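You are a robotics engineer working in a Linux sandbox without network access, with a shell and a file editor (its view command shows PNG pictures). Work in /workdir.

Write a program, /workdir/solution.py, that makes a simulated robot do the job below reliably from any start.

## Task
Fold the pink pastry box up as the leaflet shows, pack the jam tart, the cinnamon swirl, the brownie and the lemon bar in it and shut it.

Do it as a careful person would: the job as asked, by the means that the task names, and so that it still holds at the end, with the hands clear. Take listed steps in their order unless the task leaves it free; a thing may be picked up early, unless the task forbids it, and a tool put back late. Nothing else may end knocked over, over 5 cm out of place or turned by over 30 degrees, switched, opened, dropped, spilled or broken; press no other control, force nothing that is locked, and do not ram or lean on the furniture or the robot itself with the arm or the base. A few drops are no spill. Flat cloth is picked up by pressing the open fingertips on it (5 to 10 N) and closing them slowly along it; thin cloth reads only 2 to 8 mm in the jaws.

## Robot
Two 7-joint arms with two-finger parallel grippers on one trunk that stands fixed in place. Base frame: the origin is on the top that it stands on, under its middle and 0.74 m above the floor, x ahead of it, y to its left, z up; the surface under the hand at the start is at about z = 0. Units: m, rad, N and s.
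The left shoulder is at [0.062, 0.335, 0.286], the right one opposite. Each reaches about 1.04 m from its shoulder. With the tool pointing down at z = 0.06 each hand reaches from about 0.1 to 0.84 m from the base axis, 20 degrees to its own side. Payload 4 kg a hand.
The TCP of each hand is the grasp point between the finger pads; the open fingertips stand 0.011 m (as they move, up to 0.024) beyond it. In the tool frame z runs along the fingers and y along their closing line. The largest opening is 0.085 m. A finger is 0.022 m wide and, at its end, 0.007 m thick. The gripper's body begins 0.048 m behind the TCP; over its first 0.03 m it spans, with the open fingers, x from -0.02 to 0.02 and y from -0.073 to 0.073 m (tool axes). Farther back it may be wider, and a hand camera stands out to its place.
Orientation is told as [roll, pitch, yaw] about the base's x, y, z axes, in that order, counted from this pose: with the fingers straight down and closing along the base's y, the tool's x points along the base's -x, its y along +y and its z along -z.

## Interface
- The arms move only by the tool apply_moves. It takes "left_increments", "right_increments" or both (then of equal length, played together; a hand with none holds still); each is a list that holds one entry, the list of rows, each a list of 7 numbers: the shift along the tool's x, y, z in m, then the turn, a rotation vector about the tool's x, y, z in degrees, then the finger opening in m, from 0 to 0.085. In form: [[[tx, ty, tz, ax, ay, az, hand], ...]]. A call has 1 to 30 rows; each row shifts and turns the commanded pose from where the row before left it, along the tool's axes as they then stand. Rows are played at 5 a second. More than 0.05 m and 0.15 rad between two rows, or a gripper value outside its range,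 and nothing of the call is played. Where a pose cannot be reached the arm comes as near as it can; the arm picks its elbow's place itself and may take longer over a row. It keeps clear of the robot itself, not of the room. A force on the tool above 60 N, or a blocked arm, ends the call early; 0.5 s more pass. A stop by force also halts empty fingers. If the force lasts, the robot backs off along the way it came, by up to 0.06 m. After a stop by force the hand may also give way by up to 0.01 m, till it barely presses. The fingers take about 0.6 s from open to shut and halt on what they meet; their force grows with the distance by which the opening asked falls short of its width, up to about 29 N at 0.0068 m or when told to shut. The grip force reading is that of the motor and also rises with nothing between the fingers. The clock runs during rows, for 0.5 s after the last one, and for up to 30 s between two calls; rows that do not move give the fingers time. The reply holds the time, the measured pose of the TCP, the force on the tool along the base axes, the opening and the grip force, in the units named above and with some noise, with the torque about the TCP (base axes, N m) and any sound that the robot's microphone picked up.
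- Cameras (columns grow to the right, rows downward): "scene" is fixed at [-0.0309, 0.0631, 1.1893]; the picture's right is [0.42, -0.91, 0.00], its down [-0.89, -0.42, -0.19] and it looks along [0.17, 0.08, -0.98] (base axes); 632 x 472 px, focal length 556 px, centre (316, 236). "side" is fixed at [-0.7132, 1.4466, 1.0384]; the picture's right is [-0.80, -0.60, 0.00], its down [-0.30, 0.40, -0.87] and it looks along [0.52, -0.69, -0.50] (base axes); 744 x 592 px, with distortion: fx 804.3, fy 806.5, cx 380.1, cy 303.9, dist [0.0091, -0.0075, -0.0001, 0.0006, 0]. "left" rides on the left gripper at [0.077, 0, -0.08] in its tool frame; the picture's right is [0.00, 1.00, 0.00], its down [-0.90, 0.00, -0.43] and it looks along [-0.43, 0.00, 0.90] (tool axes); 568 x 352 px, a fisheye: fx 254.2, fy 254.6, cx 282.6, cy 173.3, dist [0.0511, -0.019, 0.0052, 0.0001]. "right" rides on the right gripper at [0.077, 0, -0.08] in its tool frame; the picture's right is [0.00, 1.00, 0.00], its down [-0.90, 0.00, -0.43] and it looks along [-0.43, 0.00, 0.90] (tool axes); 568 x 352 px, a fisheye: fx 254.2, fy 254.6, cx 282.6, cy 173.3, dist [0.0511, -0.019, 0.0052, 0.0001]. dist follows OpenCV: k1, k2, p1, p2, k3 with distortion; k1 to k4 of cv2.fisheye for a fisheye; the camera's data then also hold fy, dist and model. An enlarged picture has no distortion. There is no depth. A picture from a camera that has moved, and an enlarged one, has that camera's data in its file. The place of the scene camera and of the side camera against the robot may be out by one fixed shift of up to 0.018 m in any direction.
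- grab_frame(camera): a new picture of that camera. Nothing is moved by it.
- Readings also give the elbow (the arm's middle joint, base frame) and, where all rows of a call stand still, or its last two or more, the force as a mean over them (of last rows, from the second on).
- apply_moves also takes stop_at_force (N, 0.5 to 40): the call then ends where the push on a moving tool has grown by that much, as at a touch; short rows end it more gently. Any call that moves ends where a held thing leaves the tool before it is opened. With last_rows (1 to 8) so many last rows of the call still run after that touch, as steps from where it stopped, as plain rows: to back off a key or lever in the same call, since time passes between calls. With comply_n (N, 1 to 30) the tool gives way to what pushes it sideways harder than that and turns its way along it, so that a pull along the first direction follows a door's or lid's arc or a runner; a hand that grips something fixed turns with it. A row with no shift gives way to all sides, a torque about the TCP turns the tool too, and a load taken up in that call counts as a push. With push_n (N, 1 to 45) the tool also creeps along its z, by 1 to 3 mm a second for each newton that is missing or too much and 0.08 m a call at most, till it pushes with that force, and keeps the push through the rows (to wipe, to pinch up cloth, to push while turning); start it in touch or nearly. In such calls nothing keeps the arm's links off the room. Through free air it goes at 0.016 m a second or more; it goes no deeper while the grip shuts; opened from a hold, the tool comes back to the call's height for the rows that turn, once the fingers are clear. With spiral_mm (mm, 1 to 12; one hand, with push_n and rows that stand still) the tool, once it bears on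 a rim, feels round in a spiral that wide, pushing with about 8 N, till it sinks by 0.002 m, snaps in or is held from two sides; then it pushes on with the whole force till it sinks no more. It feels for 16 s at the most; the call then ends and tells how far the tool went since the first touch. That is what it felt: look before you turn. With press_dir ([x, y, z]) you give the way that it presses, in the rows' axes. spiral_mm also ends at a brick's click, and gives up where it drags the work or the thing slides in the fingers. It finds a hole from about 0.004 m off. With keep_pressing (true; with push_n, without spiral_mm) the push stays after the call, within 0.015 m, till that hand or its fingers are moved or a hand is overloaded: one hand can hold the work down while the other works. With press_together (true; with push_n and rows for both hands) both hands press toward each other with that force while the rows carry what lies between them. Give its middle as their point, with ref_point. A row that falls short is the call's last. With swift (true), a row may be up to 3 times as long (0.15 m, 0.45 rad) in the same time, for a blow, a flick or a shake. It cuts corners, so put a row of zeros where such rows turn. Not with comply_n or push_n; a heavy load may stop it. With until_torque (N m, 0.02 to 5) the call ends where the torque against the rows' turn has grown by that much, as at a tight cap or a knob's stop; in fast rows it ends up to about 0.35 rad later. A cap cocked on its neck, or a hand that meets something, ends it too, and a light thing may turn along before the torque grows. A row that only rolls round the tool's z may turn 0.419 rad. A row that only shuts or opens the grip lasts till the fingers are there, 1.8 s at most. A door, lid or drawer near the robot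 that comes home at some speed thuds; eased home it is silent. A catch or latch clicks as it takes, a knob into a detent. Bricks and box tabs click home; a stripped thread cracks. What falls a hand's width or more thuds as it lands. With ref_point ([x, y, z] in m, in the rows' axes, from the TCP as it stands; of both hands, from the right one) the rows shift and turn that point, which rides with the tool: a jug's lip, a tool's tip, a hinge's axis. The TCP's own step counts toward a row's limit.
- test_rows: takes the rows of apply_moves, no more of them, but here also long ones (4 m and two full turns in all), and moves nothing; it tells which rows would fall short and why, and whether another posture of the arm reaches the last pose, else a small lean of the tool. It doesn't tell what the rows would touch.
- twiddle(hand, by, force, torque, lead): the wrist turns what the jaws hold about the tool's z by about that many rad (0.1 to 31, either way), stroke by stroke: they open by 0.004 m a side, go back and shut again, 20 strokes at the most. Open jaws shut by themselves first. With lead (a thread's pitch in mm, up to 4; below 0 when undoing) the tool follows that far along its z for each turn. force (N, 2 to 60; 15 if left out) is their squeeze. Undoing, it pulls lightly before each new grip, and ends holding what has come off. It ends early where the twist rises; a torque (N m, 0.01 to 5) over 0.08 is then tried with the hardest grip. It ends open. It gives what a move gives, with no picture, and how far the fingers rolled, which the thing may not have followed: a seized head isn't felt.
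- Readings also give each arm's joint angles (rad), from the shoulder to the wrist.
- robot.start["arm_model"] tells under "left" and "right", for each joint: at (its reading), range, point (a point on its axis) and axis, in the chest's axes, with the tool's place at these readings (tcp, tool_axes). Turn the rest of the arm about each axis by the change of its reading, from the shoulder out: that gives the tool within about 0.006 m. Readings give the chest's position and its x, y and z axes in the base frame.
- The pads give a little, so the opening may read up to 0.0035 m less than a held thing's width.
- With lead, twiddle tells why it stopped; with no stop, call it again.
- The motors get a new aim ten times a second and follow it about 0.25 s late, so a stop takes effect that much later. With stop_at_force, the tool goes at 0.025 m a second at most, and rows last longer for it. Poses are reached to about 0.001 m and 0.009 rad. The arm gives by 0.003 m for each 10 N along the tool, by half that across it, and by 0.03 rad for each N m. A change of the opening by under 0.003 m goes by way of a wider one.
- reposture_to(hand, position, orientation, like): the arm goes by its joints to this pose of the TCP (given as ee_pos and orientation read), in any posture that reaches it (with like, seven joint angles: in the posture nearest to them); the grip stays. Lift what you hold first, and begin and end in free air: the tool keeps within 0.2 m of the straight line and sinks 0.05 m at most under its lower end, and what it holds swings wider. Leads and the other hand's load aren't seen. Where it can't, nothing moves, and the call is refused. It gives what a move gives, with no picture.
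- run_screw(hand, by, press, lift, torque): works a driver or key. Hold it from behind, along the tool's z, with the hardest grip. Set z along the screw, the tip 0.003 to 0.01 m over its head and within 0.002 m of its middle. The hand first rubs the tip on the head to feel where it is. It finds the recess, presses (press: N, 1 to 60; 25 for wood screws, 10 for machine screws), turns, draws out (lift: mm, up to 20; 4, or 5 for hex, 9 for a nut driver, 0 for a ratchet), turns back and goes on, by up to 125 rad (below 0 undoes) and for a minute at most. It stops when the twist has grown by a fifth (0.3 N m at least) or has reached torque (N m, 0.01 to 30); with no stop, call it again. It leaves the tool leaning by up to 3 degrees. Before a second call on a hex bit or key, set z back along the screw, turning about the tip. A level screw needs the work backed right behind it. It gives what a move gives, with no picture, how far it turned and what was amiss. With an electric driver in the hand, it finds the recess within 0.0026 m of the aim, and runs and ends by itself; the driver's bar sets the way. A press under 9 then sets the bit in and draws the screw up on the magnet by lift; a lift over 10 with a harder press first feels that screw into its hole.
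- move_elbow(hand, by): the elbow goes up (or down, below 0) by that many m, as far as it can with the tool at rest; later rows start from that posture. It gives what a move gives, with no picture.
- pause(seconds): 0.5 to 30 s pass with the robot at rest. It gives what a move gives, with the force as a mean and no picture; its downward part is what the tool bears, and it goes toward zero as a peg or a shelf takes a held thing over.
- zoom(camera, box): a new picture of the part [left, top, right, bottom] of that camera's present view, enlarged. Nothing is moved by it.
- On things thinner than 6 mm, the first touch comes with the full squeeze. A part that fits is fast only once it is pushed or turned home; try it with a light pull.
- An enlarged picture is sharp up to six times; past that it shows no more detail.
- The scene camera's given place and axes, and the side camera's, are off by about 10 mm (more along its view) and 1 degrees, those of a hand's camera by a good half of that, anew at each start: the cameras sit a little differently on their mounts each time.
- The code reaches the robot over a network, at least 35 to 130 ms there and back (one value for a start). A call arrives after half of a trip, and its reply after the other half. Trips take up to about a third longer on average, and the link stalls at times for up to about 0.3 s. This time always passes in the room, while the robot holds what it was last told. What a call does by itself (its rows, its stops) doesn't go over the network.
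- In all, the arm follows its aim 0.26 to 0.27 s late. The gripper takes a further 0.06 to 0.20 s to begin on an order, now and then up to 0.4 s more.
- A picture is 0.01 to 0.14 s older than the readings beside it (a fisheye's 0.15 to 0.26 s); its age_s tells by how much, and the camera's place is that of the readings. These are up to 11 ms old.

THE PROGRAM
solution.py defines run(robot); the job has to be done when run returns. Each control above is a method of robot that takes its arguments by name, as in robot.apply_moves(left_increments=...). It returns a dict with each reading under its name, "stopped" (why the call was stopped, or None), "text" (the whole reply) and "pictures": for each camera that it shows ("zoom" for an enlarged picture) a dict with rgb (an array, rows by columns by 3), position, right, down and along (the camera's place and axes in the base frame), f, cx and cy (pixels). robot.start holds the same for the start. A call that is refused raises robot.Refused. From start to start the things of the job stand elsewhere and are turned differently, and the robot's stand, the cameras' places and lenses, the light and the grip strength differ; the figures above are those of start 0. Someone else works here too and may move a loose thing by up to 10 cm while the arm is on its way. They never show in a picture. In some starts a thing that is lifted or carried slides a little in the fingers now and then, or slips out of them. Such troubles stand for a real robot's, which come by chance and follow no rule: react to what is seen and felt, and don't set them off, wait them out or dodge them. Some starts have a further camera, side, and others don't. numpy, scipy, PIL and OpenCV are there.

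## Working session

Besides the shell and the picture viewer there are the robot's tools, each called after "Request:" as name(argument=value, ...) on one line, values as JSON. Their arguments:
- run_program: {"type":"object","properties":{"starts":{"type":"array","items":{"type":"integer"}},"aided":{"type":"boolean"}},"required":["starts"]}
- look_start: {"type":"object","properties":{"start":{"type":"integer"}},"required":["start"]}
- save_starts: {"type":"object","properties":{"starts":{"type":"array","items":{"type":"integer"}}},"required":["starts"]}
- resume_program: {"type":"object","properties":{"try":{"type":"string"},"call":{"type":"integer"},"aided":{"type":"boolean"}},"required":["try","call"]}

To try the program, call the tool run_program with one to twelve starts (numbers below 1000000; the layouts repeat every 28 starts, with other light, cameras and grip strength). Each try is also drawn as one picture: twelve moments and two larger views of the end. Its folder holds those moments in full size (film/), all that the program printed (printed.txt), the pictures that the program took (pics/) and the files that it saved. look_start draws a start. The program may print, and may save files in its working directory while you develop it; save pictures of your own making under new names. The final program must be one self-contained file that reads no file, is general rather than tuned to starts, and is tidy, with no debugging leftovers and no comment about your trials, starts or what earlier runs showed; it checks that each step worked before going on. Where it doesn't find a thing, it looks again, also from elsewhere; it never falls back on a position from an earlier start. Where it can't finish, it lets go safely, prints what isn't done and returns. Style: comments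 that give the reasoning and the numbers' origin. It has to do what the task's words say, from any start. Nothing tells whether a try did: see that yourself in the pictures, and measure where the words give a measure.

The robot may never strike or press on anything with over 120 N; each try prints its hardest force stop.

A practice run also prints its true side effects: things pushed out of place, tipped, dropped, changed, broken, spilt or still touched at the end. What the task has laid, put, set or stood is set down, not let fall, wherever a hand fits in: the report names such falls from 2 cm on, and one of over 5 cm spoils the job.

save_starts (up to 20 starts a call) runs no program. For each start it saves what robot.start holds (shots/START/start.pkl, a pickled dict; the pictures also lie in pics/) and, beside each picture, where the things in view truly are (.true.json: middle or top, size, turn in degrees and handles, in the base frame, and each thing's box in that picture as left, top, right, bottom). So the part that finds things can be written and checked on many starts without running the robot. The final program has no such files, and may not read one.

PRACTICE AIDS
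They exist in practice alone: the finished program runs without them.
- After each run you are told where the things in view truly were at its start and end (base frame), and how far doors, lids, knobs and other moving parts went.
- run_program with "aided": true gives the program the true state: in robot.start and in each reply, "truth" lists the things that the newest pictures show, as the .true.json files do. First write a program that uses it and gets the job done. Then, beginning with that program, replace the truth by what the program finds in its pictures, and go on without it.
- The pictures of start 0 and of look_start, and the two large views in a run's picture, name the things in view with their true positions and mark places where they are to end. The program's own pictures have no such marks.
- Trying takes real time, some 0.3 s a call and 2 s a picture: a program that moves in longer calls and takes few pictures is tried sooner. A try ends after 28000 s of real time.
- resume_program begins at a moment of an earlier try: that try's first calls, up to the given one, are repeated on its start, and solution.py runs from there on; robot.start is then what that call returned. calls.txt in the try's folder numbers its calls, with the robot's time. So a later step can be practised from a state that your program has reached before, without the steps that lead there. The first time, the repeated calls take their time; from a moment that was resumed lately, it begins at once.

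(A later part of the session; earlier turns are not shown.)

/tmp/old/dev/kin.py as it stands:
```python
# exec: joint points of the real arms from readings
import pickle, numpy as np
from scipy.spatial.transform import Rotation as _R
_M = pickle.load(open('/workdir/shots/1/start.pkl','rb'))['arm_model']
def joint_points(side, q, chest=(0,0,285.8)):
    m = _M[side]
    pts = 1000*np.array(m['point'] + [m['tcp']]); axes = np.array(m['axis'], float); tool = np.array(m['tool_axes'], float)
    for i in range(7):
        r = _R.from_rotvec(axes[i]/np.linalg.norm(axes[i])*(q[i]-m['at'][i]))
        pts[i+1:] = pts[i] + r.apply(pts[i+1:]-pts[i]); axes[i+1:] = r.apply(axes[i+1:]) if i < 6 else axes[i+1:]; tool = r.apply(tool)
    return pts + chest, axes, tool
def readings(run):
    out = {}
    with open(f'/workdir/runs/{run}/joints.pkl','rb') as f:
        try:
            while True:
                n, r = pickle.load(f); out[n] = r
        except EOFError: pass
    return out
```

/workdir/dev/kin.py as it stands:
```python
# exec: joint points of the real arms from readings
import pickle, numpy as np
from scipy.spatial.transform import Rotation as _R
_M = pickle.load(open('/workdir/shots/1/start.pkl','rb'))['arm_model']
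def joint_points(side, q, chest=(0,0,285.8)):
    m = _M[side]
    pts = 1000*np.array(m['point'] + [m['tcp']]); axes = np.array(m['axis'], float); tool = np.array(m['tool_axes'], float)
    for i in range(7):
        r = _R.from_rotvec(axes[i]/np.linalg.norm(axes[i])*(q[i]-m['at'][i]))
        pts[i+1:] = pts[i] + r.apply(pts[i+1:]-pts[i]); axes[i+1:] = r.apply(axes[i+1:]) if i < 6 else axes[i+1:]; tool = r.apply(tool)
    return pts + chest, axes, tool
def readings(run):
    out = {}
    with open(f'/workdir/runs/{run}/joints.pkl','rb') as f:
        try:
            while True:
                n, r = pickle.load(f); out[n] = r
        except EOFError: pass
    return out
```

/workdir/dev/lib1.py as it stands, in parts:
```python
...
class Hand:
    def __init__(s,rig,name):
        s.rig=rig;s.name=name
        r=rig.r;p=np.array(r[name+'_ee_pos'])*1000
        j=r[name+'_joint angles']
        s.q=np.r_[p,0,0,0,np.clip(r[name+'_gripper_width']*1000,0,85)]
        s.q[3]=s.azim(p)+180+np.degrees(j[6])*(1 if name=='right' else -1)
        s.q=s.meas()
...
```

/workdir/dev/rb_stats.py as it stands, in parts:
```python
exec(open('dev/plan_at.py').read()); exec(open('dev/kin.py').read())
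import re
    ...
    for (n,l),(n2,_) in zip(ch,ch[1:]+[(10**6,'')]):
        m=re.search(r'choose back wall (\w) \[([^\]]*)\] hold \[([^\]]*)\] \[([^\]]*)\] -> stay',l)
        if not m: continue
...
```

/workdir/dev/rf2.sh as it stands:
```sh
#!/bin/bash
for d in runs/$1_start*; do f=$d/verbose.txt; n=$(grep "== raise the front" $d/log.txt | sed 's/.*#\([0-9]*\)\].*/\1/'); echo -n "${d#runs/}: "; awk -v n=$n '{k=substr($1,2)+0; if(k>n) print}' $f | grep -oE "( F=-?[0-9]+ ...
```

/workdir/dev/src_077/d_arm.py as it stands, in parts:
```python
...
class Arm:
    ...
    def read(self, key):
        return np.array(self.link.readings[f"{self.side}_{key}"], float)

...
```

```bash
cd /workdir && grep -B3 -A2 "passed its limit" runs/064_start248/log.txt | cut -c1-220; cat > /tmp/hf.py <<'EOF'
exec(open('dev/kin.py').read())
import glob,re
np.set_printoptions(precision=0, suppress=True, linewidth=220)
for d in sorted(glob.glob('runs/05[5-9]_start*')+glob.glob('runs/0[6-7]*_start*')):
    try: L=open(d+'/log.txt').read().split('\n'); R=readings(d[5:]); V=open(d+'/verbose.txt').read().split('\n')
    except OSError: continue
    ch=[(int(re.search(r'#(\d+)',l)[1]),l) for l in L if 'choose' in l]
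    for (n,l),(n2,_) in zip(ch,ch[1:]+[(10**6,'')]):
        m=re.search(r'choose back wall (\w) \[([^\]]*)\] hold \[([^\]]*)\] \[([^\]]*)\] -> stay',l)
        if not m: continue
        pins=[int(v.split()[0][1:]) for v in V if ' pin ' in v and n<int(v.split()[0][1:])<n2]
        if not pins: continue
        h='left' if m[1]=='r' else 'right'; w='right' if m[1]=='r' else 'left'
        ks=[k for k in sorted(R) if pins[-1]<=k<min(n2,pins[-1]+14)]
        print(d[5:].replace('start',''),h[0],m[3].split()[-1],'|F|',np.array([np.linalg.norm(R[k][h+'_force']) for k in ks]),'F3',np.array(R[ks[min(3,len(ks)-1)]][h+'_force']),'w',np.array(R[ks[min(3,len(ks)-1)]][w+'_force']), 'q6 %.0f'%np.degrees(R[ks[0]][h+'_joint angles'][5]))
EOF
python3 /tmp/hf.py | tail -50
```

```text
[707 #301] choose back wall l [180.   0.] hold [-0. -5. 90. 12.] [ 417.4 -256.6  -22.3] -> stay (0.1s)
[723 #307]   look lr err [-0.7  0.4 -0.4]  | 
[730 #312]   look lr err [-0.9  0.1 -0.5]  | 
[738 #316]    TXT stopped in row 9 (right hand): the force on the tool passed its limit at 60 N (the readings are from after the stop); the commanded pose is now the measured one
[738 #316] PRINT While trying to raise the back wall: the left hand met something.
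[744 #321]   INSPECT l err [-0.3 -0.2 -0.4] | L=2 Fl=47 | 
055_44 l 12. |F| [19. 20. 20. 20. 20. 20. 22. 20. 20. 21. 21.] F3 [-2.  4. 20.] w [ 1. -2.  0.] q6 33
055_45 l 12. |F| [22. 21. 21. 21. 22. 21. 21. 21. 20. 20. 22.] F3 [-1.  4. 21.] w [-3.  1.  0.] q6 20
055_46 l 12. |F| [20. 20. 20. 19. 20. 20. 20. 20. 19. 20. 20.] F3 [-3.  3. 19.] w [ 0. -1.  0.] q6 30
055_48 l 12. |F| [20. 20. 20. 20. 19. 21. 21. 22. 20. 21. 21.] F3 [-4.  1. 19.] w [-0. -3.  0.] q6 32
055_49 r 12. |F| [20. 20. 20. 20. 20. 20. 19. 20. 20. 21. 19.] F3 [-3.  0. 20.] w [ 0. -2.  1.] q6 25
055_50 l 12. |F| [18. 21. 20. 20. 20. 20. 19. 18. 20. 19. 21.] F3 [-2.  1. 19.] w [-1. -2.  0.] q6 10
055_51 r 12. |F| [20. 20. 19. 20. 19. 18. 20. 21. 20. 21. 21.] F3 [-3. -2. 20.] w [ 1. -2. -1.] q6 27
055_52 r 12. |F| [22. 20. 21. 18. 19. 23. 21. 22. 22. 21. 21.] F3 [-2.  1. 18.] w [ 1.  1. -1.] q6 26
055_53 r 12. |F| [20. 20.  1.  1.  1.  1.  1.  0.] F3 [ 1. -0. -0.] w [-0.  1. -1.] q6 42
055_53 r 12. |F| [21. 21. 21. 20. 20. 20. 20. 20. 20. 20. 20.] F3 [-5. -2. 19.] w [-0.  3.  1.] q6 41
055_54 r 12. |F| [20. 20.  1.  0.  1.  1.  1.  2.] F3 [ 0. -0. -0.] w [0. 1. 0.] q6 47
055_54 r 12. |F| [21. 21. 21. 20. 21. 20. 21. 20. 19. 20. 20.] F3 [-4. -4. 20.] w [4. 0. 0.] q6 38
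057_117 l 12. |F| [20. 22. 21. 20. 20. 19. 19. 21. 21. 23. 21.] F3 [-3.  2. 19.] w [-1. -0.  0.] q6 32
057_119 l 12. |F| [21. 20.  1.  1.  1.  1.  1.  0.] F3 [-1.  0. -0.] w [-0. -0.  0.] q6 48
057_119 l 12. |F| [20. 20. 19. 19. 20. 20. 20. 19. 19. 20. 21.] F3 [-4.  2. 19.] w [ 2. -1.  0.] q6 43
057_119 r 12. |F| [22. 20.  1.  0.  1.] F3 [ 0.  0. -0.] w [-1.  0.  0.] q6 57
060_115 r 12. |F| [22. 21. 21. 20. 19. 20. 20. 20. 19. 20. 20.] F3 [-1. -3. 19.] w [-1.  0.  1.] q6 30
060_119 r 12. |F| [20. 20. 19. 19. 20. 18. 18. 19. 18. 21. 19.] F3 [-0. -3. 19.] w [-0. -2.  0.] q6 13
060_145 l 12. |F| [22. 21. 21. 20. 20. 19. 19. 18. 20. 20. 20.] F3 [-5.  2. 19.] w [-0. -2.  1.] q6 34
060_149 r 12. |F| [19. 20. 20. 21. 21. 22. 21. 21. 20. 21. 21.] F3 [-3. -1. 20.] w [ 2. -3.  1.] q6 30
060_152 r 12. |F| [20. 20. 20. 21. 20. 21. 21. 21. 21. 22. 21.] F3 [-4. -3. 20.] w [ 1.  2. -0.] q6 44
060_153 l 12. |F| [21. 20. 21. 20. 20. 19. 19. 19. 19. 19. 22.] F3 [-3.  2. 20.] w [ 0. -2. -1.] q6 18
060_159 r 12. |F| [22. 22. 21. 21. 22. 20. 21. 20. 20. 19. 20.] F3 [-5. -3. 20.] w [ 5. -0. -0.] q6 56
060_163 r 12. |F| [20. 19. 20. 18. 21. 20. 19. 20. 19. 19. 21.] F3 [-3. -2. 18.] w [ 0. -1.  1.] q6 27
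061_169 l 12. |F| [21. 20. 20. 20. 19. 20. 20. 20. 20. 21. 22.] F3 [-1.  5. 20.] w [-3. -1. -0.] q6 27
061_174 l 12. |F| [19. 20. 19. 21. 20. 21. 20. 20. 20. 20. 20.] F3 [-4.  3. 21.] w [ 1. -1. -0.] q6 24
061_180 r 12. |F| [23. 22. 21. 21. 21. 20. 21. 21. 21. 20. 22.] F3 [-4. -3. 21.] w [-0.  0.  1.] q6 45
061_180 r 12. |F| [21. 20. 20. 21. 22. 21. 20. 21. 20. 20. 20.] F3 [-4. -2. 20.] w [ 1. -0. -0.] q6 48
061_188 l 12. |F| [20. 20. 20. 20. 20. 20. 19. 20. 19. 20. 20.] F3 [-4.  4. 19.] w [ 0. -3. -0.] q6 35
064_206 l 12. |F| [20. 20. 21. 19. 21. 19. 20. 20. 19. 19. 20.] F3 [-1.  1. 19.] w [-1.  1.  0.] q6 16
064_234 l 12. |F| [21. 21. 21. 21. 20. 20. 20. 20. 21. 21. 21.] F3 [-3.  0. 20.] w [0. 1. 0.] q6 16
064_240 l 12. |F| [23. 22. 20. 21. 20. 20. 19. 19. 19. 19. 18.] F3 [-4.  5. 20.] w [-2. -1. -0.] q6 56
064_241 r 12. |F| [23. 22. 22. 21. 20. 20. 21. 21. 21. 21. 21.] F3 [-5. -3. 20.] w [5. 1. 0.] q6 45
064_242 l 12. |F| [21. 20. 20. 20. 20. 20. 19. 20. 19. 19. 20.] F3 [-3.  4. 20.] w [-1. -2.  0.] q6 29
064_245 l 12. |F| [23. 20. 21. 19. 19. 20. 20. 21. 20. 19. 20.] F3 [-3.  3. 19.] w [1. 1. 0.] q6 54
064_246 r 12. |F| [21. 20. 20. 19. 20. 17. 21. 20. 20. 21. 21.] F3 [-4. -2. 18.] w [ 0. -2. -0.] q6 32
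064_248 r 12. |F| [22. 19. 20.  1.  2.  2.  2.  1.  0.] F3 [0. 1. 1.] w [-0. -1.  0.] q6 21
064_248 r 12. |F| [21. 22. 22. 21. 20. 21. 21. 21. 21. 21. 22.] F3 [-2. -0. 21.] w [-1.  1.  0.] q6 20
064_249 l 12. |F| [21. 21. 21. 20. 19. 19. 18. 19. 19. 19. 21.] F3 [ 0.  4. 20.] w [-2. -3.  0.] q6 33
064_250 r 12. |F| [21. 20. 20. 19. 19. 19. 20. 21. 21. 21. 21.] F3 [-0. -5. 19.] w [-1.  1.  0.] q6 40
064_251 l 12. |F| [22. 22. 21. 19. 19. 19. 19. 21. 21. 20. 20.] F3 [-3.  2. 18.] w [1. 0. 0.] q6 37
068_289 r 12. |F| [20. 20. 20. 19. 18. 20. 20. 19. 19. 20. 22.] F3 [ 0. -5. 19.] w [-0.  0. -0.] q6 49
068_307 l 12. |F| [22. 20. 19. 21. 21. 19. 19. 19. 19. 19. 22.] F3 [-3.  3. 20.] w [ 0. -1.  1.] q6 29
```

```bash
cd /workdir && cat > dev/x_snap.py <<'EOF'
import numpy as np
A = [(256, 30, 40), (249, 42, 12), (248.5, 44, 0)]
B = [(256, 30, 40), (249, 42, 12), (248.5, 44, 12), (248.5, 44, 12), (248.5, 44, 12), (248.5, 44, 8), (248.5, 44, 8), (248.5, 44, 4), (248.5, 44, 4), (248.5, 44, 4), (248.5, 44, 0)]
def run(robot):
    r = robot.start
    w, h = ("left", "right") if r["left_gripper_width"] > 0.03 else ("right", "left")
    yaw = r[w + "_orientation"][2]
    d = np.array(r[w + "_ee_pos"]) - r[h + "_ee_pos"]
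    s = np.sign(-np.sin(yaw) * d[0] + np.cos(yaw) * d[1])
    lean = -r[h + "_orientation"][1]
    at = [np.array([260, 24, 60.0])]
    def go(way, step=3):
        rows = []
        for p in map(np.array, way):
            m = p - at[0]; n = int(np.ceil(max(np.hypot(*m[:2]) / step, 1e-6)))
            rows += [[0, s * m[0] / n / 1000, -m[1] / n / 1000, 0, 0, 0, max(0, (at[0][2] + m[2] * k / n) / 1000)] for k in range(1, n + 1)]
            at[0] = p
        return robot.apply_moves(**{w + "_increments": [[list(map(float, x)) for x in rows]]})
    print(r[h + "_force"], r[w + "_ee_pos"])
    for name, off in PLAN:
        r = go([(v + off, z, g) for v, z, g in globals()[name]])
        print(name, off, r["clock"], r["stopped"], r[h + "_force"], r[w + "_force"], r[w + "_gripper_width"], r[w + "_gripper_force"], r[w + "_ee_pos"], r[h + "_ee_pos"], flush=True)
        stopped = r["stopped"]
        go([(at[0][0], 44, 60)])
        if stopped:
            robot.apply_moves(**{h + "_increments": [[[0] * 7] * 6]}, push_n=20, keep_pressing=True, press_dir=[float(np.sin(lean)), 0, float(np.cos(lean))])
        go([(260, 24, 60)], 8)
EOF
(cat dev/x_snap.py; echo 'PLAN=[("A",o) for o in (0,0,1,-1,2,-2,3,-3)]') > solution.py
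```

```text
(no output)
```

Request:
resume_program(try="080_start368", call=332)

```text
start 368: the program ran to its end; ended at 791 s after 24 calls; force stops 0; side effects: pastry box is still touched; picture: runs/081_start368/film.png
truly, at the start (base frame, m): pink pastry box middle [0.197, 0.054, 0.001], turned -91.0 degrees; jam tart middle [0.215, -0.234, 0.017], turned -68.0 degrees; pink pastry box inside top [0.198, 0.054, 0.002], turned -91.0 degrees; cinnamon swirl middle [0.25, -0.31, 0.017], turned -28.0 degrees; brownie middle [0.302, -0.2, 0.017], turned -60.0 degrees; lemon bar middle [0.336, -0.276, 0.017], turned -148.0 degrees; pink pastry box right lid wing middle [0.384, -0.047, 0.001], turned to 0.0 degrees (shut 90.0, open 0.0); pink pastry box right back ear middle [0.289, -0.055, 0.001], turned to 0.0 degrees (shut 90.0, open 0.0); pink pastry box lid middle [0.382, 0.051, 0.001], turned to 0.0 degrees (shut 90.0, open 0.0); pink pastry box back wall middle [0.291, 0.053, 0.001], turned to -0.0 degrees (shut 90.0, open 0.0); pink pastry box lid flap middle [0.468, 0.05, 0.001], turned to 0.0 degrees (shut 90.0, open 0.0); pink pastry box right side middle [0.196, -0.054, 0.001], turned to -0.0 degrees (shut 90.0, open 0.0); pink pastry box left lid wing middle [0.386, 0.15, 0.001], turned to 0.0 degrees (shut 90.0, open 0.0); pink pastry box left back ear middle [0.292, 0.16, 0.001], turned to 0.0 degrees (shut 90.0, open 0.0); serving slate middle [0.275, -0.254, 0.004], turned -68.0 degrees; pink pastry box left side middle [0.198, 0.162, 0.001], turned to -0.0 degrees (shut 90.0, open 0.0)
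truly, at the end (base frame, m): pink pastry box middle [0.227, -0.017, 0.001], turned -61.0 degrees; jam tart middle [0.215, -0.234, 0.017], turned -68.0 degrees; pink pastry box inside top [0.228, -0.017, 0.002], turned -61.0 degrees; cinnamon swirl middle [0.25, -0.31, 0.017], turned -28.0 degrees; brownie middle [0.302, -0.2, 0.017], turned -60.0 degrees; lemon bar middle [0.336, -0.276, 0.017], turned -148.0 degrees; pink pastry box lid flap middle [0.457, 0.11, 0.018], turned to 49.5 degrees (shut 90.0, open 0.0); pink pastry box inner wall middle [0.173, -0.048, 0.028], turned to 89.0 degrees (shut 90.0, open 0.0); pink pastry box front wall middle [0.168, -0.05, 0.028], turned to 89.5 degrees (shut 90.0, open 0.0); pink pastry box wall top middle [0.17, -0.049, 0.055], turned to 90.2 degrees (shut 90.0, open 0.0); pink pastry box left side middle [0.188, 0.054, 0.028], turned to 89.4 degrees (shut 90.0, open 0.0); pink pastry box left front ear middle [0.145, -0.003, 0.028], turned to 89.6 degrees (shut 90.0, open 0.0); pink pastry box lid middle [0.389, 0.072, 0.001], turned to -0.1 degrees (shut 90.0, open 0.0); pink pastry box left back ear middle [0.258, 0.06, 0.028], turned to 90.0 degrees (shut 90.0, open 0.0); pink pastry box right front ear middle [0.195, -0.094, 0.028], turned to 89.6 degrees (shut 90.0, open 0.0); pink pastry box right side middle [0.266, -0.088, 0.028], turned to 89.8 degrees (shut 90.0, open 0.0)
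truly, parts that move: pink pastry box right lid wing turns from 90 (shut) to 0 (open) degrees: 0 at the start, 0 to 0.1 on the way, 0.1 at the end; pink pastry box right back ear turns from 90 (shut) to 0 (open) degrees: 0 at the start, -7.8 to 151.7 on the way, 89 at the end; pink pastry box lid turns from 90 (shut) to 0 (open) degrees: 0 at the start, -0.2 to 4.3 on the way, -0.1 at the end; pink pastry box back wall turns from 90 (shut) to 0 (open) degrees: -0 at the start, -0.2 to 1.7 on the way, 0.1 at the end; pink pastry box lid flap turns from 90 (shut) to 0 (open) degrees: 0 at the start, 0 to 88 on the way, 49.5 at the end; pink pastry box right side turns from 90 (shut) to 0 (open) degrees: -0 at the start, -0 to 141.6 on the way, 89.8 at the end; pink pastry box left lid wing turns from 90 (shut) to 0 (open) degrees: 0 at the start, 0 to 0.2 on the way, 0.2 at the end; pink pastry box left back ear turns from 90 (shut) to 0 (open) degrees: 0 at the start, -20.2 to 152.5 on the way, 90 at the end
[-1.2, -2.8, 19.0] [0.4555, 0.1091, 0.0229]
A 0 752.7 None [-0.9, -1.7, 21.0] [-2.7, -2.0, -1.0] 0.0022 38.5 [0.4432, 0.1025, 0.0424] [0.2201, -0.0152, 0.0271]
A 0 757.6 None [-0.9, -1.7, 20.7] [-1.5, -1.8, 0.2] 0.0019 38.1 [0.4434, 0.1026, 0.0418] [0.2202, -0.015, 0.0271]
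A 1 762.4 None [-0.3, -1.6, 21.2] [-0.8, -1.6, 0.7] 0.0017 38.6 [0.4433, 0.1027, 0.0421] [0.2204, -0.0147, 0.0269]
A -1 767.2 None [-1.0, -1.1, 20.3] [-1.7, -1.2, 0.4] 0.0017 37.6 [0.4436, 0.1022, 0.0427] [0.2204, -0.0147, 0.0269]
A 2 772.1 None [-1.1, -0.9, 21.0] [-4.0, -1.7, -0.3] 0.0018 38.6 [0.4441, 0.1024, 0.0409] [0.2205, -0.0145, 0.0269]
A -2 777.3 None [0.6, -0.4, 20.3] [1.4, 2.2, 0.5] 0.002 38.4 [0.4434, 0.1023, 0.0422] [0.2205, -0.0145, 0.0269]
A 3 782.5 None [0.1, -0.4, 20.1] [-3.4, -1.4, 1.0] 0.0021 38.7 [0.4444, 0.1027, 0.0419] [0.2206, -0.0143, 0.0269]
A -3 787.9 None [-0.5, -1.5, 20.7] [4.3, 2.0, 0.8] 0.0021 38.7 [0.4435, 0.102, 0.0417] [0.2206, -0.0143, 0.0269]
```

```bash
cd /workdir && cp dev/solution_077.py solution.py
```

```text
(no output)
```

```bash
cd /workdir && (sed 's/^        print(name, off/        if r["stopped"] or not 0.0009 < r[w + "_gripper_width"] < 0.005: print(name, off/' dev/x_snap.py; echo 'PLAN=[("A",round(float(o),1)) for o in np.random.default_rng(1).uniform(-2,2,90)]') > solution.py
```

```text
(no output)
```

Request:
resume_program(try="080_start368", call=332)

```text
start 368: the program ran to its end; ended at 1203 s after 271 calls; force stops 0; side effects: pastry box is still touched; pastry box lid is still touched; picture: runs/082_start368/film.png
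truly, at the start (base frame, m): pink pastry box middle [0.197, 0.054, 0.001], turned -91.0 degrees; jam tart middle [0.215, -0.234, 0.017], turned -68.0 degrees; pink pastry box inside top [0.198, 0.054, 0.002], turned -91.0 degrees; cinnamon swirl middle [0.25, -0.31, 0.017], turned -28.0 degrees; brownie middle [0.302, -0.2, 0.017], turned -60.0 degrees; lemon bar middle [0.336, -0.276, 0.017], turned -148.0 degrees; pink pastry box right lid wing middle [0.384, -0.047, 0.001], turned to 0.0 degrees (shut 90.0, open 0.0); pink pastry box right back ear middle [0.289, -0.055, 0.001], turned to 0.0 degrees (shut 90.0, open 0.0); pink pastry box lid middle [0.382, 0.051, 0.001], turned to 0.0 degrees (shut 90.0, open 0.0); pink pastry box back wall middle [0.291, 0.053, 0.001], turned to -0.0 degrees (shut 90.0, open 0.0); pink pastry box lid flap middle [0.468, 0.05, 0.001], turned to 0.0 degrees (shut 90.0, open 0.0); pink pastry box right side middle [0.196, -0.054, 0.001], turned to -0.0 degrees (shut 90.0, open 0.0); pink pastry box left lid wing middle [0.386, 0.15, 0.001], turned to 0.0 degrees (shut 90.0, open 0.0); pink pastry box left back ear middle [0.292, 0.16, 0.001], turned to 0.0 degrees (shut 90.0, open 0.0); serving slate middle [0.275, -0.254, 0.004], turned -68.0 degrees; pink pastry box left side middle [0.198, 0.162, 0.001], turned to -0.0 degrees (shut 90.0, open 0.0)
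truly, at the end (base frame, m): pink pastry box middle [0.23, -0.015, 0.001], turned -61.0 degrees; jam tart middle [0.215, -0.234, 0.017], turned -68.0 degrees; pink pastry box inside top [0.231, -0.014, 0.002], turned -61.0 degrees; cinnamon swirl middle [0.25, -0.31, 0.017], turned -28.0 degrees; lemon bar middle [0.336, -0.276, 0.017], turned -148.0 degrees; pink pastry box lid flap middle [0.459, 0.114, 0.019], turned to 50.9 degrees (shut 90.0, open 0.0); pink pastry box inner wall middle [0.176, -0.045, 0.028], turned to 89.0 degrees (shut 90.0, open 0.0); pink pastry box front wall middle [0.171, -0.048, 0.028], turned to 89.5 degrees (shut 90.0, open 0.0); pink pastry box wall top middle [0.173, -0.047, 0.055], turned to 90.3 degrees (shut 90.0, open 0.0); pink pastry box lid middle [0.391, 0.076, 0.001], turned to -0.1 degrees (shut 90.0, open 0.0); pink pastry box left front ear middle [0.148, -0.001, 0.028], turned to 89.6 degrees (shut 90.0, open 0.0); pink pastry box left side middle [0.19, 0.056, 0.028], turned to 89.2 degrees (shut 90.0, open 0.0); pink pastry box right front ear middle [0.199, -0.092, 0.028], turned to 89.6 degrees (shut 90.0, open 0.0); pink pastry box left back ear middle [0.261, 0.063, 0.028], turned to 89.5 degrees (shut 90.0, open 0.0); pink pastry box right side middle [0.27, -0.086, 0.028], turned to 89.2 degrees (shut 90.0, open 0.0); pink pastry box right back ear middle [0.313, -0.029, 0.028], turned to 88.4 degrees (shut 90.0, open 0.0)
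truly, parts that move: pink pastry box right lid wing turns from 90 (shut) to 0 (open) degrees: 0 at the start, 0 to 0 on the way, 0 at the end; pink pastry box right back ear turns from 90 (shut) to 0 (open) degrees: 0 at the start, 0 to 89 on the way, 88.4 at the end; pink pastry box lid turns from 90 (shut) to 0 (open) degrees: 0 at the start, -0.1 to 4.1 on the way, -0.1 at the end; pink pastry box back wall turns from 90 (shut) to 0 (open) degrees: -0 at the start, -0 to -0 on the way, -0 at the end; pink pastry box lid flap turns from 90 (shut) to 0 (open) degrees: 0 at the start, 0 to 89.7 on the way, 50.9 at the end; pink pastry box right side turns from 90 (shut) to 0 (open) degrees: -0 at the start, -0 to 89.8 on the way, 89.2 at the end; pink pastry box left lid wing turns from 90 (shut) to 0 (open) degrees: 0 at the start, 0 to 0 on the way, 0 at the end; pink pastry box left back ear turns from 90 (shut) to 0 (open) degrees: 0 at the start, 0 to 90.1 on the way, 89.5 at the end
[-1.2, -2.8, 19.0] [0.4555, 0.1091, 0.0229]
A -1.7 1176.9 stopped in row 7 (left hand): the held thing left the tool; the commanded pose is now the measured one [0.5, -0.3, 19.5] [1.1, 1.3, 0.9] 0.0179 0.2 [0.448, 0.1057, 0.0268] [0.2204, -0.0135, 0.0269]
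```

```bash
cd /workdir && cp dev/solution_077.py solution.py
```

```text
(no output)
```

```bash
cd /workdir && cmp solution.py runs/080_start377/solution.py && python3 -m py_compile solution.py && echo "solution.py is the tested build" && grep -nE "open\(|pickle|truth|imread|np\.load" solution.py; grep -nE "^(import|from) " solution.py
```

```text
solution.py is the tested build
1358:    def into_the_open(self):
2132:        arm, take, put = self.surroundings(pastry).into_the_open()
11:import collections
12:import contextlib
13:import copy
14:import itertools
15:import re
17:import cv2
18:import numpy as np
19:from scipy import ndimage
20:from scipy.sparse import coo_matrix
21:from scipy.sparse.csgraph import dijkstra
22:from scipy.spatial.transform import Rotation
```

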